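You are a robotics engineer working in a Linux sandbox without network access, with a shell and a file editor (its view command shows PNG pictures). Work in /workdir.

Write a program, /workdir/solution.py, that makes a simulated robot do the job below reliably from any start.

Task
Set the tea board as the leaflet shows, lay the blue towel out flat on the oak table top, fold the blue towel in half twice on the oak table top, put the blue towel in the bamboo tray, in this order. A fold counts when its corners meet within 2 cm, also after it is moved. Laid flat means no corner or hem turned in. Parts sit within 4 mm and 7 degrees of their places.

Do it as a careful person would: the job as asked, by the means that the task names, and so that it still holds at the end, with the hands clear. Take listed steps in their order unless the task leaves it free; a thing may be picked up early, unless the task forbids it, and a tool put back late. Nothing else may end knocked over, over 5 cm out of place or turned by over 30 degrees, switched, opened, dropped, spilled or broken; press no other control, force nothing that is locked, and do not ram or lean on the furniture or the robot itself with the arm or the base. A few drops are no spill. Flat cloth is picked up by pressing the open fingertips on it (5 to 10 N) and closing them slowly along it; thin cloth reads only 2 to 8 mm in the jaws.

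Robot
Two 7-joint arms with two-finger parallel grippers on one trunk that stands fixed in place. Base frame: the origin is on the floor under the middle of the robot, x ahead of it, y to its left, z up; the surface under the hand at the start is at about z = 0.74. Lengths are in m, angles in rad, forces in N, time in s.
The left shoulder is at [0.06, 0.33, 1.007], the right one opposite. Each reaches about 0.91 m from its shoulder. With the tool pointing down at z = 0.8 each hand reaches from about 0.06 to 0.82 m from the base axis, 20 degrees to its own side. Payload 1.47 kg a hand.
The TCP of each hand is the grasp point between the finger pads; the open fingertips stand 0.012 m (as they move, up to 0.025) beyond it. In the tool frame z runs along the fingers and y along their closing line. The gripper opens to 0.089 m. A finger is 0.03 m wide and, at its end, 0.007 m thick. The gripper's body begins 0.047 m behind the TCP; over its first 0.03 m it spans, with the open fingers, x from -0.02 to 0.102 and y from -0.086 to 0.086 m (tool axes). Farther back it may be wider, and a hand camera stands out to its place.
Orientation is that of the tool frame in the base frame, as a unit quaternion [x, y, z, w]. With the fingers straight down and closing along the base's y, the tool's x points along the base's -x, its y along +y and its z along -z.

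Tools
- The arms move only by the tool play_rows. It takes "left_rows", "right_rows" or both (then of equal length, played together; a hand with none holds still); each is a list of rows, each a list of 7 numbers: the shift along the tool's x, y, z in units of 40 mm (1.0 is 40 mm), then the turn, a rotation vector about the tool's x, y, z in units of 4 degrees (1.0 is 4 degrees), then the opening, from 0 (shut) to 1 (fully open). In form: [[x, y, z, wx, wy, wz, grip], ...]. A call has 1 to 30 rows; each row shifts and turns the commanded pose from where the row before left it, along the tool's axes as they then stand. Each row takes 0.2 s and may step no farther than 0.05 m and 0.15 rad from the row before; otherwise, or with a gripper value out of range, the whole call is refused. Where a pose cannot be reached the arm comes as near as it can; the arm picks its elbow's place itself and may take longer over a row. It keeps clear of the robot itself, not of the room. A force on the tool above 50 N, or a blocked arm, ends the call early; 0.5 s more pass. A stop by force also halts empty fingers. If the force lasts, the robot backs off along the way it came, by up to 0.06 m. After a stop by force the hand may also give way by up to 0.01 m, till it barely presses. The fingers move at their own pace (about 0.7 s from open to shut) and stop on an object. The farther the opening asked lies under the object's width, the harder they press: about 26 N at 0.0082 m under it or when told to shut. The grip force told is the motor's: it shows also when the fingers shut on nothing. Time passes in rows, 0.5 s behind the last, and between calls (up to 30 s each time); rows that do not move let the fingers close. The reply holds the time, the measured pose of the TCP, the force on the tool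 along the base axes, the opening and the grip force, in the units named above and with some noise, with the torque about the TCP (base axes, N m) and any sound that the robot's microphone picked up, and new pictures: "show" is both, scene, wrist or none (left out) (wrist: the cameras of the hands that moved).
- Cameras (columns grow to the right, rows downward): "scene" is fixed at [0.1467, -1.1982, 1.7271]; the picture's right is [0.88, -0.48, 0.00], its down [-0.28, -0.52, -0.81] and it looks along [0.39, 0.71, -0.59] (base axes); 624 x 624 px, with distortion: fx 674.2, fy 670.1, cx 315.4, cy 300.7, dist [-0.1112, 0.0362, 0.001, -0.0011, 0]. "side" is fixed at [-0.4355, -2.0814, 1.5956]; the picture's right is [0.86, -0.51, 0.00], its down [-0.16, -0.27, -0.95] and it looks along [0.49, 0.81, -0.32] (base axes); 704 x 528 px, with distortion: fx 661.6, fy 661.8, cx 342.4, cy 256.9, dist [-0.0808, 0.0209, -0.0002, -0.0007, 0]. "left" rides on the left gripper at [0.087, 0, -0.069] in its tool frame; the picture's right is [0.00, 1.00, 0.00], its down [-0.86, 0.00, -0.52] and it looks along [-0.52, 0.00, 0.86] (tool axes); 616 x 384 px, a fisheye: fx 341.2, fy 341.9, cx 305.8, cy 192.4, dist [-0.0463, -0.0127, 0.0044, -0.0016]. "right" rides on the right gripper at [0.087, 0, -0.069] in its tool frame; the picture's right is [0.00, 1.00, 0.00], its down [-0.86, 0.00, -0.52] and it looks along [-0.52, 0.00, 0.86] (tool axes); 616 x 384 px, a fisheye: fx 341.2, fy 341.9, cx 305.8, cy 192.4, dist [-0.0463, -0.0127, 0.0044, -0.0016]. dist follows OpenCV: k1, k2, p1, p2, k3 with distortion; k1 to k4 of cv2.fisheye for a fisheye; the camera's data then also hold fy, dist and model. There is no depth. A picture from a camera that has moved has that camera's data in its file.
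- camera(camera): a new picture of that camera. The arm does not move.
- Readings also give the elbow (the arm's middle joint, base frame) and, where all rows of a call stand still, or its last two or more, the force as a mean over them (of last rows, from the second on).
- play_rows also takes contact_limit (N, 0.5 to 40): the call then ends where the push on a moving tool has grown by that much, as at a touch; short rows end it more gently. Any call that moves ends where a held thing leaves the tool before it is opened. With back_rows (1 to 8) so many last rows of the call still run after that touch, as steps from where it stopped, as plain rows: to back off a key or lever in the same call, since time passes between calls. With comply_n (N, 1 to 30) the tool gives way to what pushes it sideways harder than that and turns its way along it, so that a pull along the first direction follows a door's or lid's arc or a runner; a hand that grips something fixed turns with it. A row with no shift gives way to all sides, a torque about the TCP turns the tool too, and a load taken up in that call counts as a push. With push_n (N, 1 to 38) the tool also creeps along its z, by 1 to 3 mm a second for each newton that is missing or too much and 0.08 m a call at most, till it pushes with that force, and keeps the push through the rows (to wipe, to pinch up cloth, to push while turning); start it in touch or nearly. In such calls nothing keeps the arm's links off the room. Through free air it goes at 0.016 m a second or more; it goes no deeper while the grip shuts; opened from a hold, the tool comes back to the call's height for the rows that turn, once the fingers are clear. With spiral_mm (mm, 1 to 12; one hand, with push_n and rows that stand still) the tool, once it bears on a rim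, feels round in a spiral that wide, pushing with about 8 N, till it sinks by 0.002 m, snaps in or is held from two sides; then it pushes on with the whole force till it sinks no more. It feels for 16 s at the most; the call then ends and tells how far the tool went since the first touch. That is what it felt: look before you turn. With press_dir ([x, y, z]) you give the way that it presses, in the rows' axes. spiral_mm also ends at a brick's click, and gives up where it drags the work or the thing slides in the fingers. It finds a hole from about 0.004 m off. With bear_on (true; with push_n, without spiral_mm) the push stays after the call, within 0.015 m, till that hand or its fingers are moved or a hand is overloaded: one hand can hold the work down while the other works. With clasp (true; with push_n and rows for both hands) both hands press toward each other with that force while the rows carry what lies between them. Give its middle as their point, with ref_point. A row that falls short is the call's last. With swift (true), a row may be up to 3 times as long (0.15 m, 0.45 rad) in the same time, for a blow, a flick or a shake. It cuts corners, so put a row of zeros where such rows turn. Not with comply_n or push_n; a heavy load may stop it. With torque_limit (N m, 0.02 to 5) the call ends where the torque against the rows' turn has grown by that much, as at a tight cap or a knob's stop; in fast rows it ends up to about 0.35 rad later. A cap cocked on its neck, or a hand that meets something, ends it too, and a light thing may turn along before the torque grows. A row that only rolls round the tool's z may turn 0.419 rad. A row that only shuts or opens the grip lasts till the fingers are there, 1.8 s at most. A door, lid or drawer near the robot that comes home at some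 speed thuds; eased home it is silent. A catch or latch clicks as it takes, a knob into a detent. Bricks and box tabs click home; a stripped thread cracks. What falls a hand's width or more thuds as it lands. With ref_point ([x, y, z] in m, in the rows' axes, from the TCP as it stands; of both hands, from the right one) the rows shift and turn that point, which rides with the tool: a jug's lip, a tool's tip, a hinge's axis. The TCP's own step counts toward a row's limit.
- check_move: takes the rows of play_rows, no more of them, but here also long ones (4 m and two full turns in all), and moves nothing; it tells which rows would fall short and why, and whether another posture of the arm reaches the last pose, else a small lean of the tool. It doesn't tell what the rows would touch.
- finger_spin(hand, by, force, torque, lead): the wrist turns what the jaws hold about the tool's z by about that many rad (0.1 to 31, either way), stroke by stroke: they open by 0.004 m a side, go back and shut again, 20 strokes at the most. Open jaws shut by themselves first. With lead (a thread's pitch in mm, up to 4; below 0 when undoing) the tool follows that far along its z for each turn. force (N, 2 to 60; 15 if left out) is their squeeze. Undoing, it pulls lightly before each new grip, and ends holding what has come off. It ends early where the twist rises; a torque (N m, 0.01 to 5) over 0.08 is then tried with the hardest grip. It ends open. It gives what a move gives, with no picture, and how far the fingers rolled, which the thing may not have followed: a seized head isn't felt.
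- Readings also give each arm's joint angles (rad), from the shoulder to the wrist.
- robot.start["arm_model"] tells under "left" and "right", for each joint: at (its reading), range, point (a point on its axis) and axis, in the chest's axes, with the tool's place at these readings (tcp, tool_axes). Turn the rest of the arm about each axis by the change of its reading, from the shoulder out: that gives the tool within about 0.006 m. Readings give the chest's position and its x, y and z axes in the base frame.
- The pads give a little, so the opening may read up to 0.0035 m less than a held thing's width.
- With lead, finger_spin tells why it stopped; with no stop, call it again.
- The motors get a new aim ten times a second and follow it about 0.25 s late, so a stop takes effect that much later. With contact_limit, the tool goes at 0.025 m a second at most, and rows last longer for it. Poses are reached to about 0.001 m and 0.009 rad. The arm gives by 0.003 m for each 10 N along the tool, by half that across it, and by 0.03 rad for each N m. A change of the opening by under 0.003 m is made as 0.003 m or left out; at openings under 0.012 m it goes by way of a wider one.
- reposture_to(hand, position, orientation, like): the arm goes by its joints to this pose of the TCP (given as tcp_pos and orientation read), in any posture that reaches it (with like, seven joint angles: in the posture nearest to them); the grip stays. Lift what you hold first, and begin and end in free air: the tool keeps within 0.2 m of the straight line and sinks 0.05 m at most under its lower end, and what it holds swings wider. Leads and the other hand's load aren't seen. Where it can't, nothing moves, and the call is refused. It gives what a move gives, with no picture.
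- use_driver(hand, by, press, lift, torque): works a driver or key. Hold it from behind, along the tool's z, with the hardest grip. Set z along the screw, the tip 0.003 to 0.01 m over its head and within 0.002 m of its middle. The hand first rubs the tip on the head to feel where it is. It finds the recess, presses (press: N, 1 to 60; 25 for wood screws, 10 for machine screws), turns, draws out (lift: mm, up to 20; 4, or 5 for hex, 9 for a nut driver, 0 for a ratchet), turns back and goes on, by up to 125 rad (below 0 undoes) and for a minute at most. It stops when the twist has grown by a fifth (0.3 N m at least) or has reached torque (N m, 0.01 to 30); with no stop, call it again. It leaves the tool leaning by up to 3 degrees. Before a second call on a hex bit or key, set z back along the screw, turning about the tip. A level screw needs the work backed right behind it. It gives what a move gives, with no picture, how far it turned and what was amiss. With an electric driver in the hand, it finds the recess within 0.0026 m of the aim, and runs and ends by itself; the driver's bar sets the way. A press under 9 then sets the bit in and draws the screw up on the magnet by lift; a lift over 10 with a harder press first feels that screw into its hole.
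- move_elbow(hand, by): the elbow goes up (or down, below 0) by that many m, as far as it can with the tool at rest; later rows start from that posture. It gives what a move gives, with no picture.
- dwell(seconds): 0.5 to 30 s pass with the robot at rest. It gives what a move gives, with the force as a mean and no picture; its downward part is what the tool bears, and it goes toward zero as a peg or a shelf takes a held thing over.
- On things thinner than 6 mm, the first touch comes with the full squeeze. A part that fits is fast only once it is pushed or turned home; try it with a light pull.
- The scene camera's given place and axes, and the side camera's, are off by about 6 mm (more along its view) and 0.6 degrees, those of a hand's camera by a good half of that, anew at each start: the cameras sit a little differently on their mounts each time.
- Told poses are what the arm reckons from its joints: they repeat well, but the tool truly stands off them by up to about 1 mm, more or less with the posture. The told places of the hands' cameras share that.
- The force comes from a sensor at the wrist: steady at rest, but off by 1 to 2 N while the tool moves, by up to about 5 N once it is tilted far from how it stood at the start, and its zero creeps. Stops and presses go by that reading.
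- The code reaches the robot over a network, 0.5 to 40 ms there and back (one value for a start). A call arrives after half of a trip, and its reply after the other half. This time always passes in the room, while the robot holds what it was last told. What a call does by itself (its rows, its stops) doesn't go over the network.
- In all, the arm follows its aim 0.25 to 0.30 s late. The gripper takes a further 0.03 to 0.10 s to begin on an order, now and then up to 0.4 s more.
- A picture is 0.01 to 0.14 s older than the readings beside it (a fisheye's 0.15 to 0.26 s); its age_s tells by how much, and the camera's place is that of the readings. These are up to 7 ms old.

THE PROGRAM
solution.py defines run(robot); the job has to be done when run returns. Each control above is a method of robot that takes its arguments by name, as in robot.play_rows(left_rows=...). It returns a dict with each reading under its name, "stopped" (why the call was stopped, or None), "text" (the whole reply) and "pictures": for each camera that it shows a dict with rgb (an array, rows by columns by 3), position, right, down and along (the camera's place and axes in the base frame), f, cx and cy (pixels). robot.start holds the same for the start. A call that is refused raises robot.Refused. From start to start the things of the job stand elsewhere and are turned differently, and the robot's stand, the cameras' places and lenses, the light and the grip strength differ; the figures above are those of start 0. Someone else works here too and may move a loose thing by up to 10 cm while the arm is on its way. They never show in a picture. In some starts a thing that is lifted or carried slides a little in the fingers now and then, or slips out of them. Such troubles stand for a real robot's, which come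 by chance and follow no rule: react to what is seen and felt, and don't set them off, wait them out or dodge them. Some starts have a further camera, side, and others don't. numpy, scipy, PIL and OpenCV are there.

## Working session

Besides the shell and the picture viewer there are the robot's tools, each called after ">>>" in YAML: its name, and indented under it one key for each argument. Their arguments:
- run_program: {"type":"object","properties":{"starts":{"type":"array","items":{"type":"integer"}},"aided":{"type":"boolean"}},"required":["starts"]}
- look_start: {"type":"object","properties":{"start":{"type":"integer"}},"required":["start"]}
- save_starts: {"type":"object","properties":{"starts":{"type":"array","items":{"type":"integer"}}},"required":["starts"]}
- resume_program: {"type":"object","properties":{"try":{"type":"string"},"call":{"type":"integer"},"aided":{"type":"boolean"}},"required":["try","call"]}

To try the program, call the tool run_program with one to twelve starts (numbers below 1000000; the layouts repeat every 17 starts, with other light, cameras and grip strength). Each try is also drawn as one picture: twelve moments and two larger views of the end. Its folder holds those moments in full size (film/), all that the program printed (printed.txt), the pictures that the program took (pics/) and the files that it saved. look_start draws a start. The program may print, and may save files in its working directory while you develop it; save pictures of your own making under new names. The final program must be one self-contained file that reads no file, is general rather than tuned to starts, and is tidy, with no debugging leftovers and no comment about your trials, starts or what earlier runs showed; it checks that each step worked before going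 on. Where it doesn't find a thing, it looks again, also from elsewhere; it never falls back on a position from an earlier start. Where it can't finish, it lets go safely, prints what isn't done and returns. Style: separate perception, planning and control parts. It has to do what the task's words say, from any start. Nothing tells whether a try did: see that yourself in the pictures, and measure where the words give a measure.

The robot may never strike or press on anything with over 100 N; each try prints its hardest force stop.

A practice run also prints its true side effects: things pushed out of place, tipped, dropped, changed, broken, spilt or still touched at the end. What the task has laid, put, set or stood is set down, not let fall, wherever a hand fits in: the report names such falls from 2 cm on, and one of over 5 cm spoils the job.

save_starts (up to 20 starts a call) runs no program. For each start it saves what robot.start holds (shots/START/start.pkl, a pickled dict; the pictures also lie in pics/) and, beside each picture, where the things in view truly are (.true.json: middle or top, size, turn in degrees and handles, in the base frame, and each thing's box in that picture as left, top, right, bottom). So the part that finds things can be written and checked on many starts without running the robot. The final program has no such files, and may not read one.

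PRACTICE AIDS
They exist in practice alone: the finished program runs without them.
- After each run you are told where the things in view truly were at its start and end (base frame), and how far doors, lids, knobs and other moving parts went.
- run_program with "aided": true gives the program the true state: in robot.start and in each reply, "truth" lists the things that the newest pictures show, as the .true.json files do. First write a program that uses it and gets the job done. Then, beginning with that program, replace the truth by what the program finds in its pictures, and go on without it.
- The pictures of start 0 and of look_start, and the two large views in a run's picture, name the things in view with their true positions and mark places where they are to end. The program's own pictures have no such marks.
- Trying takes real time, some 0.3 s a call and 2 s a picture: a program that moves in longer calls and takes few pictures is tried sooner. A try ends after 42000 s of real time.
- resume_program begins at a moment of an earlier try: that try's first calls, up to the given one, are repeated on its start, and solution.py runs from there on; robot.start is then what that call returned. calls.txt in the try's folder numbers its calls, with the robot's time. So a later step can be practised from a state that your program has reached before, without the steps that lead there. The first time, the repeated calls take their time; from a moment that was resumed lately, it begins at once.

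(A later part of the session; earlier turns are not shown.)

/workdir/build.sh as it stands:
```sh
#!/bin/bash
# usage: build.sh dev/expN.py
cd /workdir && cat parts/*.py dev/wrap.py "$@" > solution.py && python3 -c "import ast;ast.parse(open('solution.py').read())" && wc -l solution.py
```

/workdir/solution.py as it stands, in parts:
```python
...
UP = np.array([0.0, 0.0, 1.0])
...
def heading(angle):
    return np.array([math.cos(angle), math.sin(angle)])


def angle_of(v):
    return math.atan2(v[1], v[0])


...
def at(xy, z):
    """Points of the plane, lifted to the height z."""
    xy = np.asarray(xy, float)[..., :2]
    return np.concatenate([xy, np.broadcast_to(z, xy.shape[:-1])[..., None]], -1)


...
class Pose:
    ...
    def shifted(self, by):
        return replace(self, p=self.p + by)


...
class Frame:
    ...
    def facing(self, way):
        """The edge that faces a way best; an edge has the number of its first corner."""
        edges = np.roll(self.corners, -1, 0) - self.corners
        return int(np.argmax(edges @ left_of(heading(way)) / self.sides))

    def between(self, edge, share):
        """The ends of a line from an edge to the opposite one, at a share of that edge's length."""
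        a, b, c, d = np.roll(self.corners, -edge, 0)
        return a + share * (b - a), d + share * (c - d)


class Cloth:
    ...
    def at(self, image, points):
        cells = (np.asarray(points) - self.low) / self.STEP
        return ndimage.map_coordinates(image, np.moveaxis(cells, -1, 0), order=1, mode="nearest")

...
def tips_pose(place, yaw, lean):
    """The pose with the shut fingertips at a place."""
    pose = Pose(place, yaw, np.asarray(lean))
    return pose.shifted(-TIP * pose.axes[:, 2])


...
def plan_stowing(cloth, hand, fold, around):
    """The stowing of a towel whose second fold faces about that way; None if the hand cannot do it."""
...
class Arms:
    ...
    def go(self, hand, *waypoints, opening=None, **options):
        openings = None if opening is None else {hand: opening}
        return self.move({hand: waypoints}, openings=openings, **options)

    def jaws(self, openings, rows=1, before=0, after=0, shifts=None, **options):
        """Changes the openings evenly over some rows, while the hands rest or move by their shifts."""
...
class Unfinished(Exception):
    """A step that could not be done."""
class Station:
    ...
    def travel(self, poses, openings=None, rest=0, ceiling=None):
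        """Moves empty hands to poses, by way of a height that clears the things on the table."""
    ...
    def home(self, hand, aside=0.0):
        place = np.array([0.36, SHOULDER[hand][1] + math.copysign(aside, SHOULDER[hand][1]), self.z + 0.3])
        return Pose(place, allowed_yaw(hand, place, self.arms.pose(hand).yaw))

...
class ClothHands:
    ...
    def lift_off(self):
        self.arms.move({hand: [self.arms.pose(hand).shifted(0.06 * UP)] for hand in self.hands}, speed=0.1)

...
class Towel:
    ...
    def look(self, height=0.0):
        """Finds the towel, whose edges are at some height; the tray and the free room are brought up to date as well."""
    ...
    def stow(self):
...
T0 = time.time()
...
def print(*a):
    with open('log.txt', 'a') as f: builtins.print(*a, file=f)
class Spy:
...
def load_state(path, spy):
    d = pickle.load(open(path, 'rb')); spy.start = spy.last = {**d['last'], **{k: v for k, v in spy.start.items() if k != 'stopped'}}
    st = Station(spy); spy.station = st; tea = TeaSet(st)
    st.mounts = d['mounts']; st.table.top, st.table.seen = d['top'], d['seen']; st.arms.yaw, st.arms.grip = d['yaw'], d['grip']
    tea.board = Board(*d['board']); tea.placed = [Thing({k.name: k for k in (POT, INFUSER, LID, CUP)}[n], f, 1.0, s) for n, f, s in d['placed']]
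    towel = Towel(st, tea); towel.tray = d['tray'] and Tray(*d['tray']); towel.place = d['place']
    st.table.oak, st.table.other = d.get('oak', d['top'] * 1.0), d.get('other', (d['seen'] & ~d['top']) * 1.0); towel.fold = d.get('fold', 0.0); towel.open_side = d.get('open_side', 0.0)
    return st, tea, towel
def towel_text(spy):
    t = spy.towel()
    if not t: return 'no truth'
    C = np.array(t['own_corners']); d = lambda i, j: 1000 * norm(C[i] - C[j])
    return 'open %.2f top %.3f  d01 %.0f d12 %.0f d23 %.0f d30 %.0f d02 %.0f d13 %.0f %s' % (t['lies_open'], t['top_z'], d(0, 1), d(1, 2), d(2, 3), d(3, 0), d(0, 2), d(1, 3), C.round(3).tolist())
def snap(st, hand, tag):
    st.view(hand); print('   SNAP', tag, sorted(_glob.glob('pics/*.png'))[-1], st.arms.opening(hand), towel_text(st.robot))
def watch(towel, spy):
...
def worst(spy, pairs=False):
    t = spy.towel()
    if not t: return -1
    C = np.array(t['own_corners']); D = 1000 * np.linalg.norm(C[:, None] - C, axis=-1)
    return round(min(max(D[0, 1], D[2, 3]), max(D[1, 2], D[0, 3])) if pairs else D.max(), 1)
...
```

```bash
cd /workdir; cat dev/earseq.py; for s in 2486 2524 2543 2561 2586 2627 2649 2685; do echo == $s; python3 dev/earseq.py 050_start$s | cut -c1-150; done
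```

```text
exec(open('/workdir/dev/ears.py').read().split("if __name__ == '__main__':\n    R = all_rows(sys.argv[1:]); G")[0])
import warnings; warnings.simplefilter('ignore')
def fit(C):
    P = C[:, :2]; sq = np.array([[0, 0], [1, 0], [1, 1], [0, 1]]) * S - S / 2
    if face(C) < 0: sq = sq * [1, -1]
    w = np.ones(4)
    for _ in range(30):
        pm, qm = w @ P / w.sum(), w @ sq / w.sum(); H = (w[:, None] * (sq - qm)).T @ (P - pm); a = math.atan2(H[0, 1] - H[1, 0], H[0, 0] + H[1, 1])
        I = turned(sq - qm, a) + pm; e = np.linalg.norm(I - P, axis=1); w = 1 / (e + .002) ** 2
    return I, e
for run in sys.argv[1:]:
    print(run)
    for r in parse(run):
        if r['open'] < .85: continue
        C = r['C']; I, e = fit(C); act = ''
        for x in r['ev']:
            if x.startswith(('smooth None', 'smooth_hem None')):
                h = eval(x[x.index('{'):x.index('}') + 1]); p = np.array(list(h.values())[0][0]); d = np.linalg.norm(I - p, axis=1); act = '%s c%d at %.0f' % (x.split()[0], d.argmin(), 1000 * d.min())
        if r['holds']: act = 'take %s ' % r.get('ok') + ' '.join('c%d' % np.linalg.norm(I - np.array(h[0]), axis=1).argmin() for h in r['holds'].values())
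        print('%4d %5d f%+d open %.2f' % (r['call'], r['real'], face(C), r['open']), ' | '.join('%2.0f z%2.0f' % (1000 * e[i], 1000 * C[i, 2] - 740) for i in range(4)), r['line'].split('gaps ')[1].split('|')[0] if 'gaps' in r['line'] else '', '->', act)
== 2486
050_start2486
 177  1750 f-1 open 0.99  1 z 3 |  2 z 1 |  2 z10 | 10 z 1 [1 3 2 9] rag 7  -> smooth c3 at 50
 184  1839 f-1 open 0.98  0 z 3 |  1 z 1 |  2 z10 |  1 z 1 [3 1 3 1] rag 3  -> take True c1 c0
 302  4307 f-1 open 0.95  1 z21 | 22 z 1 |  1 z 7 | 31 z 1 [15  1 10  4] rag 11  -> take True c0 c3
 322  4691 f-1 open 0.94  0 z 6 |  6 z 1 |  2 z 6 | 16 z 1 [ 4 10  2  6] rag 12  -> smooth_hem c0 at 130
 330  4757 f-1 open 0.93  1 z 4 | 11 z 1 |  3 z 6 | 16 z 1 [ 4 10  1  4] rag 9  -> smooth_hem c3 at 138
 337  4810 f-1 open 0.93  0 z 5 | 10 z 1 |  5 z 6 | 23 z 1 [8 1 1 4] rag 8  -> take True c0 c3
 360  5282 f-1 open 0.93 11 z 1 |  7 z 1 |  1 z 6 | 15 z 1 [3 8 1 3] rag 8  -> smooth_hem c0 at 105
 367  5365 f-1 open 0.93  1 z 1 | 22 z 1 | 15 z 6 |  5 z 1 [4 8 1 1] rag 6  -> smooth_hem c3 at 45
== 2524
050_start2524
 193  1661 f-1 open 0.98  5 z12 |  5 z 1 |  0 z 1 | 10 z 1 [ 1  3  2 10] rag 9  -> smooth c3 at 48
 200  1730 f-1 open 0.99  6 z 9 |  3 z 1 |  1 z 1 |  1 z 1 [1 4 1 5] rag 6  -> take True c2 c3
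 318  4475 f-1 open 0.91  0 z 9 | 13 z 1 | 13 z 8 | 27 z14 [5 9 0 1] rag 16  -> take True c0 c1
 336  4803 f-1 open 0.93 15 z12 |  4 z 1 |  1 z10 | 20 z12 [2 4 1 6] rag 13  -> take True c3 c2
 359  5238 f-1 open 0.95  1 z11 |  1 z 1 | 23 z14 | 19 z14 [3 9 1 2] rag 6  -> smooth_hem c2 at 51
== 2543
050_start2543
 174   993 f-1 open 0.97  1 z17 |  9 z 3 |  3 z 1 | 46 z 1 [ 3  4  1 28] rag 21  -> take True c1 c0
 195  1363 f-1 open 0.99  1 z11 |  7 z 2 |  3 z 1 |  8 z 1 [9 4 4 4] rag 7  -> smooth c3 at 50
 202  1428 f-1 open 0.98  0 z 2 |  3 z 1 |  1 z 1 |  4 z 1 [4 4 4 2] rag 4  -> take True c1 c0
 320  3632 f-1 open 0.88 14 z 8 | 28 z 1 |  0 z 8 | 74 z 5 [ 7  7 17  6] rag 13  -> take True c0 c1
 341  4048 f-1 open 0.91  0 z12 |  7 z 1 | 23 z 8 | 36 z 1 [ 6 17  1  3] rag 14  -> smooth c3 at 64
 348  4155 f-1 open 0.92  0 z11 |  3 z 1 | 23 z 8 | 17 z 1 [5 2 1 2] rag 6  -> smooth_hem c1 at 45
 356  4262 f-1 open 0.96 11 z 8 |  9 z 2 |  0 z 8 |  1 z 1 [4 2 1 8] rag 7  -> smooth c1 at 50
 363  4368 f-1 open 1.00 10 z 8 |  1 z 1 |  1 z 8 |  2 z 1 [5 4 2 0] rag 4  -> take True c3 c2
 381  4725 f-1 open 0.96  1 z 8 |  1 z 1 |  1 z 6 | 14 z 1 [7 2 1 4] rag 14  -> take True c0 c3
 401  5013 f-1 open 0.97  5 z 7 |  0 z 1 |  1 z 6 |  6 z 1 [3 2 4 2] rag 6  -> take True c0 c2
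== 2561
050_start2561
 179  1701 f-1 open 0.93  0 z 5 |  9 z 1 | 26 z 1 | 35 z 1 [14  4  3  1] rag 11  -> smooth_hem c0 at 39
 186  1758 f-1 open 0.95  0 z 6 | 28 z 1 | 12 z 1 | 27 z 1 [14  5  2  6] rag 10  -> smooth_hem c1 at 76
 193  1839 f-1 open 0.92  0 z 4 | 46 z 1 | 16 z 1 | 29 z 1 [14  4 10  5] rag 13  -> smooth c3 at 52
 200  1958 f-1 open 0.96  0 z 4 | 35 z 1 |  9 z 1 | 21 z 1 [14  3  2  5] rag 9  -> take True c0 c3
 218  2494 f-1 open 0.98  1 z 3 |  1 z 2 |  5 z 1 | 15 z 1 [ 4  4  3 12] rag 9  -> smooth c3 at 47
 225  2592 f-1 open 0.98  2 z 4 |  1 z 2 |  4 z 1 |  1 z 1 [4 4 4 4] rag 11  -> take True c0 c3
 248  3005 f-1 open 0.97  1 z 9 |  1 z 2 |  7 z 1 | 15 z 1 [5 6 0 3] rag 6  -> take True c0 c3
 345  4913 f-1 open 0.94  1 z 3 |  9 z13 | 18 z 1 | 33 z 1 [ 1 22  5  0] rag 15  -> smooth_hem c1 at 40
 352  4977 f-1 open 0.96  1 z 3 |  1 z12 | 17 z 1 | 34 z 1 [ 2 21  2  3] rag 15  -> smooth_hem c2 at 81
 359  5049 f-1 open 0.96  3 z 3 |  1 z12 | 30 z 3 | 35 z 1 [ 2 23  4  1] rag 15  -> smooth c3 at 53
 366  5157 f-1 open 0.97  5 z 3 |  1 z12 | 16 z 1 | 27 z 1 [ 2 15  1  2] rag 10  -> smooth c3 at 52
 373  5268 f-1 open 0.98  6 z 3 |  1 z12 |  9 z 1 | 26 z 1 [ 2 13  7  2] rag 9  -> 
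== 2586
050_start2586
 195  1408 f-1 open 0.86  1 z 9 | 60 z 1 | 108 z 5 |  2 z 1 [ 5 29  1  1] rag 20  -> take True c0 c3
 214  1701 f-1 open 0.98  3 z 1 |  5 z 1 |  1 z 1 |  0 z 1 [5 3 1 2] rag 4  -> take True c0 c2
 315  3788 f-1 open 0.87 104 z 1 | 23 z 1 |  0 z 1 | 51 z 1 [ 6 31  8 12] rag 20  -> take True c2 c1
 336  4287 f-1 open 0.97  0 z 1 | 21 z 1 | 11 z 2 | 36 z 1 [ 6 22  5 14] rag 15  -> smooth c3 at 52
 343  4428 f-1 open 0.97  0 z 1 | 14 z 1 | 14 z 2 | 24 z 1 [ 6 18  5 12] rag 12  -> smooth c1 at 53
 350  4560 f-1 open 0.98  1 z 1 | 14 z 1 | 12 z 2 | 27 z 1 [ 5 16  5  8] rag 11  -> take True c2 c1
 370  4900 f-1 open 0.99  1 z 1 | 21 z 1 |  8 z 1 |  6 z 1 [ 5  9  1 10] rag 9  -> smooth c3 at 47
 377  5004 f-1 open 0.99  2 z 1 | 20 z 1 |  7 z 1 |  1 z 1 [ 5  4  1 10] rag 9  -> smooth c1 at 48
 386  5113 f-1 open 0.97  1 z 1 | 18 z 1 |  9 z 1 |  4 z 1 [ 4  4  1 11] rag 8  -> take True c3 c2
== 2627
050_start2627
 157  1226 f-1 open 0.98  4 z 1 |  5 z 1 |  1 z 1 |  2 z 8 [6 2 1 4] rag 5  -> take True c1 c3
 330  4811 f-1 open 0.96  5 z 1 | 36 z36 |  3 z 1 |  0 z 2 [2 4 9 4] rag 6  -> smooth_hem c0 at 103
 337  4867 f-1 open 0.96  1 z 1 | 35 z35 |  9 z 1 |  0 z 3 [2 3 7 7] rag 6  -> take True c3 c0
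 356  5277 f-1 open 0.94  7 z 1 | 18 z21 |  8 z 1 |  0 z 1 [6 4 1 1] rag 5  -> smooth_hem c0 at 46
== 2649
050_start2649
 158  1211 f-1 open 0.99  0 z 1 |  3 z 3 |  3 z 1 | 10 z 1 [5 3 4 7] rag 6  -> take True c1 c0
 289  3465 f-1 open 0.95  7 z10 | 19 z 1 |  1 z 1 |  7 z 2 [ 7 10  6  1] rag 14  -> smooth c1 at 63
 296  3657 f-1 open 0.98  7 z 9 |  1 z 1 |  2 z 1 |  8 z 2 [7 1 3 0] rag 6  -> take True c1 c2
 334  4601 f-1 open 0.97  0 z 4 |  6 z 1 | 10 z 1 | 10 z 1 [ 8  4 10  2] rag 9  -> smooth c1 at 47
 341  4708 f-1 open 0.98  1 z 3 |  0 z 1 |  9 z 1 |  7 z 1 [5 3 9 2] rag 8  -> take True c0 c3
 362  5041 f-1 open 0.97  6 z10 |  0 z 1 |  1 z 1 | 29 z 1 [5 2 3 3] rag 7  -> smooth_hem c3 at 46
 369  5116 f-1 open 0.98  8 z10 |  0 z 1 |  1 z 1 |  5 z 1 [5 3 9 3] rag 13  -> smooth c3 at 46
 376  5231 f-1 open 0.97 13 z12 |  0 z 1 |  2 z 1 |  1 z 1 [5 3 6 3] rag 16  -> smooth_hem c0 at 134
 383  5316 f-1 open 0.95 37 z15 |  2 z 1 |  2 z 1 |  5 z 1 [ 7 12 13  4] rag 13  -> smooth c0 at 76
== 2685
050_start2685
 171  1428 f-1 open 0.96  7 z 2 |  4 z 1 |  2 z 1 | 34 z 1 [ 2  6  2 31] rag 22  -> smooth c3 at 63
 178  1492 f-1 open 0.97  0 z 1 | 13 z 1 | 13 z 1 | 12 z 2 [ 2  6  1 19] rag 13  -> smooth c3 at 40
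 187  1567 f-1 open 0.96  0 z 1 | 16 z 1 | 19 z 1 |  7 z 1 [ 3  6  4 20] rag 15  -> take True c1 c2
 205  1883 f-1 open 0.98  3 z 1 |  0 z 2 |  2 z 1 | 14 z19 [2 1 2 2] rag 4  -> take True c1 c2
 293  3799 f-1 open 0.93 51 z 1 | 31 z 1 |  0 z 1 | 10 z15 [12 15  7 18] rag 14  -> take True c3 c2
 314  4313 f-1 open 1.00  1 z 2 |  4 z 1 |  7 z 4 |  7 z16 [5 7 9 1] rag 8  -> smooth c3 at 45
 321  4409 f-1 open 1.00  3 z 2 |  1 z 1 |  5 z 2 |  0 z 8 [4 6 0 1] rag 5  -> take True c3 c2
```

```bash
cd /workdir; grep -E "^(LAY|LOOK|    pinch|  TAKE)" runs/050_start2580/log.txt | cut -c1-250 | sed -n '/plan_unfold/,$p' | head -22;  grep -h -E "^    pinch False" runs/050*/log.txt; grep -h -E "^    pinch True" runs/050*/log.txt | wc -l; grep -h "hang False" runs/050*/log.txt | wc -l; grep -E "^LOOK" runs/050_start2649/log.txt | cut -c1-100 | head -8;  grep -E "^LOOK" runs/050_start2627/log.txt | cut -c1-100 | head -8; ls runs/050_start2649/state
```

```text
LAY 4 plan_unfold 
    pinch True {'left': 0.004} call 250
  TAKE True turn 0.20 merit 0.030 {'left': ([0.442, 0.265], 0, 1.57)}
LOOK call 261 t 503 real 3167 area 0.43 whole 1 open 0 flat 0 sides [139 325 177 214] gaps [ 7  7 27  2] rag 12 | open 0.43 top 0.766  d01 204 d12 45 d23 204 d30 4 d02 205 d13 202 [[0.384, -0.186, 0.744], [0.47, -0.001, 0.741], [0.509, -0.023, 0.741]
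LOOK call 263 t 505 real 3175 area 0.43 whole 1 open 0 flat 0 sides [139 326 177 214] gaps [ 7  7 26  2] rag 11 | open 0.43 top 0.766  d01 204 d12 45 d23 204 d30 4 d02 205 d13 202 [[0.384, -0.186, 0.744], [0.47, -0.001, 0.741], [0.509, -0.023, 0.741]
LAY 5 plan_peel 
    pinch False {'right': 0.0023, 'left': 0.0} call 269
LOOK call 273 t 526 real 3327 area 0.44 whole 1 open 0 flat 0 sides [139 331 184 218] gaps [ 7  7 40  1] rag 17 | open 0.44 top 0.763  d01 203 d12 45 d23 200 d30 13 d02 202 d13 198 [[0.367, -0.178, 0.745], [0.462, 0.001, 0.743], [0.499, -0.025, 0.741
  TAKE False turn 0.21 merit 0.029 {'right': ([0.485, -0.179], 170, -4.88), 'left': ([0.539, 0.067], -157, 1.97)}
LAY 6 plan_peel 
    pinch False {'right': 0.0023, 'left': 0.0} call 279
LOOK call 283 t 550 real 3511 area 0.43 whole 1 open 0 flat 0 sides [141 327 179 226] gaps [10  2 45  2] rag 21 | open 0.44 top 0.765  d01 206 d12 46 d23 209 d30 16 d02 209 d13 203 [[0.345, -0.165, 0.748], [0.457, 0.008, 0.743], [0.494, -0.019, 0.741
  TAKE False turn 0.33 merit 0.029 {'right': ([0.464, -0.176], 167, -4.94), 'left': ([0.547, 0.068], -162, 1.89)}
LAY 7 plan_peel 
    pinch False {'right': 0.0027, 'left': 0.0} call 290
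LOOK call 294 t 578 real 3809 area 0.45 whole 1 open 0 flat 0 sides [147 324 173 235] gaps [13  1 38  2] rag 17 | open 0.45 top 0.763  d01 218 d12 47 d23 220 d30 35 d02 219 d13 212 [[0.343, -0.174, 0.744], [0.454, 0.014, 0.742], [0.492, -0.014, 0.741
  TAKE False turn 0.45 merit 0.029 {'right': ([0.438, -0.169], 163, -5.01), 'left': ([0.548, 0.062], -168, 1.78)}
LAY 8 plan_unfold 
    pinch True {'right': 0.0023} call 300
  TAKE True turn 0.68 merit 0.030 {'right': ([0.52, 0.042], 151, -2.08)}
LOOK call 310 t 618 real 4288 area 0.31 whole 1 open 0 flat 0  | open 0.31 top 0.779  d01 215 d12 8 d23 267 d30 51 d02 217 d13 264 [[0.53, -0.08, 0.743], [0.472, 0.127, 0.741], [0.464, 0.127, 0.743], [0.548, -0.126, 0.754]]
LAY 9 plan_two_hand_spread 
    pinch False {'right': 0.0016, 'left': 0.0036} call 428
    pinch False {'right': 0.0481, 'left': 0.0476} call 378
    pinch False {'right': 0.0023, 'left': 0.0} call 269
    pinch False {'right': 0.0023, 'left': 0.0} call 279
    pinch False {'right': 0.0027, 'left': 0.0} call 290
    pinch False {'right': 0.002, 'left': 0.0036} call 284
    pinch False {'right': 0.0024, 'left': 0.0036} call 296
    pinch False {'right': 0.0032, 'left': 0.0044} call 308
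    pinch False {'right': 0.0068, 'left': 0.0088} call 264
    pinch False {'right': 0.0072, 'left': 0.0085} call 277
    pinch False {'right': 0.0085, 'left': 0.0101} call 287
112
0
LOOK call 116 t 166 real 448 area 0.30 whole 1 open 0 flat 0  | open 0.31 top 0.799  d01 125 d12 159
LOOK call 135 t 212 real 807 area 0.83 whole 1 open 0 flat 0 sides [283 259 285 244] gaps [ 8  5 19 
LOOK call 158 t 260 real 1211 area 0.99 whole 1 open 1 flat 1 sides [292 298 291 294] gaps [5 3 4 7]
LOOK call 179 t 305 real 1565 area 0.52 whole 1 open 0 flat 0 sides [147 303 151 290] gaps [2 1 1 1]
LOOK call 195 t 336 real 1723 area 0.25 whole 1 open 0 flat 0 sides [145 146 147 146] gaps [4 2 2 4]
LOOK call 213 t 370 real 2019 area 0.25 whole 1 open 0 flat 0 sides [146 144 146 143] gaps [6 1 1 3]
LOOK call 223 t 387 real 2169 area 0.25 whole 1 open 0 flat 0 sides [147 142 145 145] gaps [5 1 2 2]
LOOK call 233 t 404 real 2320 area 0.24 whole 1 open 0 flat 0 sides [146 137 146 145] gaps [2 0 0 3]
LOOK call 118 t 173 real 429 area 0.27 whole 1 open 0 flat 0  | open 0.28 top 0.801  d01 122 d12 91 
LOOK call 139 t 227 real 886 area 0.74 whole 1 open 0 flat 0  | open 0.74 top 0.784  d01 213 d12 232
LOOK call 157 t 272 real 1226 area 0.99 whole 1 open 1 flat 1 sides [291 292 296 291] gaps [6 2 1 4]
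LOOK call 175 t 310 real 1499 area 0.52 whole 1 open 0 flat 0 sides [298 146 302 150] gaps [0 4 1 0]
LOOK call 188 t 337 real 1633 area 0.25 whole 1 open 0 flat 0 sides [145 149 148 147] gaps [2 2 3 4]
LOOK call 206 t 371 real 1865 area 0.25 whole 1 open 0 flat 0 sides [148 146 144 144] gaps [2 4 2 3]
LOOK call 217 t 394 real 2145 area 0.27 whole 1 open 0 flat 0 sides [148 159 144 161] gaps [7 1 3 4]
LOOK call 236 t 438 real 2676 area 0.36 whole 1 open 0 flat 0  | open 0.36 top 0.776  d01 23 d12 220
116.pkl
135.pkl
158.pkl
179.pkl
195.pkl
213.pkl
223.pkl
233.pkl
249.pkl
268.pkl
289.pkl
296.pkl
313.pkl
334.pkl
341.pkl
362.pkl
369.pkl
376.pkl
383.pkl
391.pkl
```

```bash
cd /workdir; cp -r parts old/parts_050
cat > dev/exp39.py <<'E'
DRAG, FROM_TAIL, PUSH = 0.012, 0.055, 5
def run(robot):
    spy = Spy(robot); spy.n = 195; spy.cloth = True
    st, tea, towel = load_state('/workdir/runs/050_start2649/state/195.pkl', spy)
    watch(towel, spy); H, A, hand = towel.hands, towel.arms, 'left'
    try:
        towel.look(0.006)
        nose, tail = towel.cloth.frame.between(towel.cloth.frame.facing(towel.fold), 0.5); way = angle_of(nose - tail)
        stowing = plan_stowing(towel.cloth, hand, towel.fold, towel.around)
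        pose = tips_pose(at(tail + FROM_TAIL * heading(way), towel.cloth.z), stowing.yaw, (0.0, 0.0))
        print('nose', nose, 'tail', tail)
        st.travel({hand: pose.shifted(0.05 * UP), 'right': st.home('right', H.ASIDE)}, {hand: 0.0}, rest=1, ceiling=0.15)
        H.hands = [hand]; A.go(hand, pose.shifted(0.005 * UP), speed=0.08); snap(st, hand, 'before')
        A.jaws({hand: 0.0}, rows=3, before=5, after=1, push_n=PUSH, shifts={hand: at(-DRAG * heading(way), 0.0)}); snap(st, hand, 'dragged')
        H.lift_off(); snap(st, hand, 'lifted')
        towel.look(0.006)
        print('nose', towel.cloth.frame.between(towel.cloth.frame.facing(towel.fold), 0.5))
        nip = H.nip
        def seen(*a):
            r = nip(*a); snap(st, hand, 'nip')
            if not r: raise Unfinished('nip')
            return r
        H.nip = seen
        towel.corners_meet = lambda: True
        print('STOWED', towel.stow(), worst(spy), towel_text(spy))
    except Exception as e:
        print(traceback.format_exc())
    print('real', time.time() - T0)
E
./build.sh dev/exp39.py; python3 -c "compile(open('solution.py').read(),'s','exec')"; sed -n 190,200p runs/050_start2649/calls.txt | cut -c1-150
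```

```text
2736 solution.py
190 328.6 s play_rows
191 330.1 s play_rows
192 333.5 s play_rows
193 334.7 s move_elbow
194 335.9 s move_elbow
195 335.9 s camera
196 339.9 s play_rows
197 341.4 s play_rows
198 343.8 s play_rows
199 345.7 s play_rows
200 348.1 s play_rows
```

>>> resume_program:
  try: "050_start2649"
  call: 195
  aided: true

```text
start 2649: the program ran to its end; ended at 360 s after 17 calls; force stops 0; side effects: tea cloth is still touched; picture: runs/051_start2649/film.png
truly, at the start (base frame, m): tea board middle [0.543, -0.286, 0.748], turned -97.0 degrees; clay teapot middle [0.347, -0.382, 0.772], turned -90.0 degrees; tea infuser middle [0.476, -0.091, 0.759], turned 125.0 degrees; teapot lid middle [0.388, -0.274, 0.756], turned -62.0 degrees; tea cup middle [0.343, -0.135, 0.76], turned 107.0 degrees; tea cup middle [0.357, -0.026, 0.76], turned 153.0 degrees; tea cup middle [0.3, -0.286, 0.76], turned -10.0 degrees; tea cup middle [0.381, -0.467, 0.76], turned 6.0 degrees; blue towel middle [0.49, 0.079, 0.757], its own corners [[0.514, 0.137, 0.749], [0.532, 0.014, 0.741], [0.373, 0.009, 0.741], [0.468, 0.205, 0.741]], 31% lying open; oak table top top [0.565, 0.01, 0.74], turned -90.0 degrees; cloth tray top [0.38, 0.36, 0.745], turned -90.0 degrees; tea set leaflet middle [0.762, -0.204, 0.873], turned -88.0 degrees; bamboo tray middle [0.38, 0.36, 0.751], turned -90.0 degrees
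truly, at the end (base frame, m): tea board middle [0.543, -0.286, 0.748], turned -97.0 degrees; clay teapot middle [0.551, -0.219, 0.784], turned -96.0 degrees; tea infuser middle [0.55, -0.219, 0.799], turned 125.0 degrees; teapot lid middle [0.55, -0.219, 0.827], turned -62.0 degrees; tea cup middle [0.505, -0.304, 0.772], turned 107.0 degrees; tea cup middle [0.497, -0.37, 0.772], turned 153.0 degrees; tea cup middle [0.569, -0.378, 0.772], turned -11.0 degrees; tea cup middle [0.575, -0.312, 0.772], turned 6.0 degrees; blue towel middle [0.397, 0.048, 0.744], its own corners [[0.326, -0.015, 0.756], [0.329, -0.021, 0.741], [0.323, -0.019, 0.742], [0.325, -0.016, 0.755]], 25% lying open; oak table top top [0.565, 0.01, 0.74], turned -90.0 degrees; bamboo tray middle [0.38, 0.357, 0.751], turned -90.0 degrees
```

```bash
cd /workdir; cut -c1-330 runs/051_start2649/log.txt; grep -v "towel \[" runs/051_start2649/trace.txt | cut -c1-250; cat dev/mont.py; ls runs/051_start2649/pics
```

```text
LOOK call 197 t 337 real 1892 area 0.25 whole 1 open 0 flat 0 sides [144 147 147 145] gaps [5 2 3 4] rag 3 | open 0.26 top 0.757  d01 15 d12 5 d23 13 d30 2 d02 14 d13 15 [[0.325, -0.005, 0.756], [0.327, -0.008, 0.741], [0.322, -0.007, 0.742], [0.323, -0.006, 0.755]]
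nose [0.4002 0.1361] tail [ 0.3959 -0.0099]
   SNAP before pics/236_left.png 0.0 open 0.26 top 0.757  d01 15 d12 5 d23 13 d30 2 d02 14 d13 15 [[0.325, -0.005, 0.756], [0.327, -0.008, 0.741], [0.322, -0.007, 0.742], [0.323, -0.006, 0.755]]
   SNAP dragged pics/238_left.png 0.0 open 0.26 top 0.757  d01 16 d12 6 d23 12 d30 2 d02 14 d13 14 [[0.326, -0.017, 0.756], [0.329, -0.021, 0.741], [0.323, -0.019, 0.742], [0.325, -0.018, 0.754]]
   SNAP lifted pics/240_left.png 0.0 open 0.26 top 0.757  d01 16 d12 6 d23 13 d30 2 d02 14 d13 15 [[0.326, -0.017, 0.756], [0.329, -0.021, 0.741], [0.323, -0.019, 0.742], [0.325, -0.018, 0.755]]
LOOK call 206 t 350 real 1963 area 0.25 whole 1 open 0 flat 0 sides [145 146 146 146] gaps [5 2 3 3] rag 3 | open 0.26 top 0.757  d01 16 d12 6 d23 13 d30 2 d02 14 d13 15 [[0.326, -0.017, 0.756], [0.329, -0.021, 0.741], [0.323, -0.019, 0.742], [0.325, -0.018, 0.755]]
nose (array([0.4016, 0.124 ]), array([ 0.3969, -0.0221]))
    still_there True 
    nip False {'left': 0.0125} call 211
   SNAP nip pics/249_left.png 0.0125 open 0.25 top 0.760  d01 16 d12 6 d23 13 d30 2 d02 15 d13 15 [[0.326, -0.015, 0.756], [0.329, -0.021, 0.741], [0.323, -0.019, 0.742], [0.325, -0.016, 0.755]]
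Traceback (most recent call last):
  File "solution.py", line 2733, in run
    print('STOWED', towel.stow(), worst(spy), towel_text(spy))
                    ~~~~~~~~~~^^
  File "solution.py", line 2562, in stow
    if hands.nip(hand, stowing):
       ~~~~~~~~~^^^^^^^^^^^^^^^
  File "solution.py", line 2729, in seen
    if not r: raise Unfinished('nip')
              ^^^^^^^^^^^^^^^^^^^^^^^
<run_path>.Unfinished: nip

real 2018.2485218048096
196 t=337.1 real=1890 view_of/travel/_call  | l [0.3598, 0.4497, 1.02] F[0.7, 0.1, 0.0] op0.0276 M[-0.01, 0.12, -0.02] ff0 q 0.1 -0.6 -0.4 2.4 -0.2 1.3 -0.2 | r [0.3144, -0.0346, 1.0829] F[1.7, -2.0, 0.9] op0.0883 M[0.18, 0.27, 0.21] ff0 q 0.6 -0.8 0
197 camera pics/233_right.png look/view_of/view
198 t=341.1 real=1903 _run_code/travel/_call  | l [0.3961, 0.0457, 0.8198] F[0.5, 0.1, 0.0] op0.0000 M[-0.02, 0.07, -0.03] ff23 q 0.5 0.1 0.2 2.3 -0.1 0.7 0.7 | r [0.3612, -0.5502, 1.0399] F[-0.1, -0.5, -0.1] op0.0883 M[0.07, 0.0, 0.0] ff0 q 0.3 -0.5
199 t=342.2 real=1907 _run_module_as_main/_run_code/_call  | l [0.3984, 0.0452, 0.7752] F[0.7, 0.2, -0.1] op0.0000 M[-0.03, 0.1, -0.03] ff22 q 0.5 0.3 0.2 2.4 -0.1 0.5 0.7
200 camera pics/236_left.png _run_code/snap/view
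201 t=344.6 real=1936 _run_code/jaws/_call  | l [0.3987, 0.0332, 0.768] F[1.2, 0.6, 3.4] op0.0000 M[0.02, 0.07, -0.02] ff23 q 0.5 0.3 0.2 2.3 -0.1 0.5 0.8
202 camera pics/238_left.png _run_code/snap/view
203 t=345.8 real=1948 _run_code/lift_off/_call  | l [0.3972, 0.0338, 0.8254] F[0.6, -0.2, 0.0] op0.0000 M[0.02, 0.1, -0.03] ff23 q 0.5 0.2 0.3 2.3 -0.1 0.7 0.7
204 camera pics/240_left.png _run_code/snap/view
205 t=349.5 real=1961 view_of/travel/_call  | l [0.3603, 0.4494, 1.021] F[0.4, 0.0, -0.2] op0.0000 M[0.01, 0.08, -0.03] ff23 q 0.1 -0.6 -0.4 2.4 -0.2 1.3 -0.2 | r [0.3166, -0.0332, 1.0815] F[1.5, -2.0, 0.7] op0.0883 M[0.2, 0.22, 0.2] ff0 q 0.6 -0.8 0
206 camera pics/242_right.png look/view_of/view
207 t=353.4 real=1972 stow/travel/_call  | l [0.4019, 0.1307, 0.8352] F[0.3, -0.4, 0.0] op0.0400 M[0.05, 0.07, -0.02] ff0 q 0.6 -0.1 -0.3 2.6 0.9 0.6 -0.5 | r [0.3611, -0.5502, 1.0399] F[-0.2, -0.5, 0.0] op0.0883 M[0.08, -0.03, -0.01] ff0 q 0.3 -0.5 
208 camera pics/245_left.png g/still_there/view
209 t=354.8 real=1978 g/nip/_call  | l [0.4023, 0.1315, 0.7824] F[0.3, -0.4, 0.0] op0.0400 M[0.06, 0.07, -0.02] ff0 q 0.6 0.1 -0.2 2.6 1.2 0.6 -0.7
210 t=356.7 real=1983 g/nip/_call stopped in row 6 (left hand): the force on the tool changed by as much as was asked; the commanded pose now li | l [0.4021, 0.1312, 0.7743] F[0.2, -0.3, 0.8] op0.0400 M[0.09, 0.06, -0.02] ff0 q 0.6 0.2 -0.2 2.6 1.2 0
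211 t=360.0 real=2017 nip/glide/_call  | l [0.4023, 0.1202, 0.7694] F[0.2, 0.0, 5.9] op0.0125 M[-0.01, 0.07, -0.01] ff27 q 0.6 0.2 -0.2 2.5 1.2 0.6 -0.8
212 camera pics/249_left.png seen/snap/view
import cv2,numpy as np,sys
def mont(paths,out,cols=3,w=616,h=384):
    ims=[]
    for p in paths:
        i=cv2.imread(p) if isinstance(p,str) else p
        s=min(w/i.shape[1],h/i.shape[0]); i=cv2.resize(i,None,fx=s,fy=s,interpolation=cv2.INTER_CUBIC if s>1 else cv2.INTER_AREA)
        c=np.zeros((h,w,3),np.uint8); c[:i.shape[0],:i.shape[1]]=i[:h,:w]
        if isinstance(p,str): cv2.putText(c,p.split('/')[-1][:-4],(4,14),0,0.5,(0,255,255),1)
        ims.append(c)
    while len(ims)%cols: ims.append(np.zeros_like(ims[0]))
    cv2.imwrite(out,np.vstack([np.hstack(ims[i:i+cols]) for i in range(0,len(ims),cols)]))
if __name__=='__main__':
    mont(sys.argv[4:],'/tmp/a.png',int(sys.argv[1]),int(sys.argv[2]),int(sys.argv[3]))
231_right.json
231_right.png
233_right.json
233_right.meta
233_right.png
236_left.json
236_left.meta
236_left.png
238_left.json
238_left.meta
238_left.png
240_left.json
240_left.meta
240_left.png
242_right.json
242_right.meta
242_right.png
245_left.json
245_left.meta
245_left.png
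249_left.json
249_left.meta
249_left.png
```

```bash
cd /workdir; ls; wc -l parts/*.py; ls runs | tail -5; cat dev/exp39.py
```

```text
build.sh
dev
old
parts
pics
rep
runs
shots
solution.py
start0
    16 parts/00_head.py
    87 parts/10_geometry.py
    72 parts/20_view.py
   275 parts/22_tea_sight.py
    90 parts/24_table_sight.py
    61 parts/25_tray_sight.py
   195 parts/26_cloth_sight.py
   168 parts/40_plan.py
   613 parts/44_cloth_plan.py
   145 parts/50_control.py
    79 parts/60_station.py
   308 parts/70_tea.py
   189 parts/75_cloth_hands.py
   276 parts/80_towel.py
    16 parts/90_run.py
  2590 total
050_start2627
050_start2649
050_start2652
050_start2685
051_start2649
DRAG, FROM_TAIL, PUSH = 0.012, 0.055, 5
def run(robot):
    spy = Spy(robot); spy.n = 195; spy.cloth = True
    st, tea, towel = load_state('/workdir/runs/050_start2649/state/195.pkl', spy)
    watch(towel, spy); H, A, hand = towel.hands, towel.arms, 'left'
    try:
        towel.look(0.006)
        nose, tail = towel.cloth.frame.between(towel.cloth.frame.facing(towel.fold), 0.5); way = angle_of(nose - tail)
        stowing = plan_stowing(towel.cloth, hand, towel.fold, towel.around)
        pose = tips_pose(at(tail + FROM_TAIL * heading(way), towel.cloth.z), stowing.yaw, (0.0, 0.0))
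        print('nose', nose, 'tail', tail)
        st.travel({hand: pose.shifted(0.05 * UP), 'right': st.home('right', H.ASIDE)}, {hand: 0.0}, rest=1, ceiling=0.15)
        H.hands = [hand]; A.go(hand, pose.shifted(0.005 * UP), speed=0.08); snap(st, hand, 'before')
        A.jaws({hand: 0.0}, rows=3, before=5, after=1, push_n=PUSH, shifts={hand: at(-DRAG * heading(way), 0.0)}); snap(st, hand, 'dragged')
        H.lift_off(); snap(st, hand, 'lifted')
        towel.look(0.006)
        print('nose', towel.cloth.frame.between(towel.cloth.frame.facing(towel.fold), 0.5))
        nip = H.nip
        def seen(*a):
            r = nip(*a); snap(st, hand, 'nip')
            if not r: raise Unfinished('nip')
            return r
        H.nip = seen
        towel.corners_meet = lambda: True
        print('STOWED', towel.stow(), worst(spy), towel_text(spy))
    except Exception as e:
        print(traceback.format_exc())
    print('real', time.time() - T0)
```

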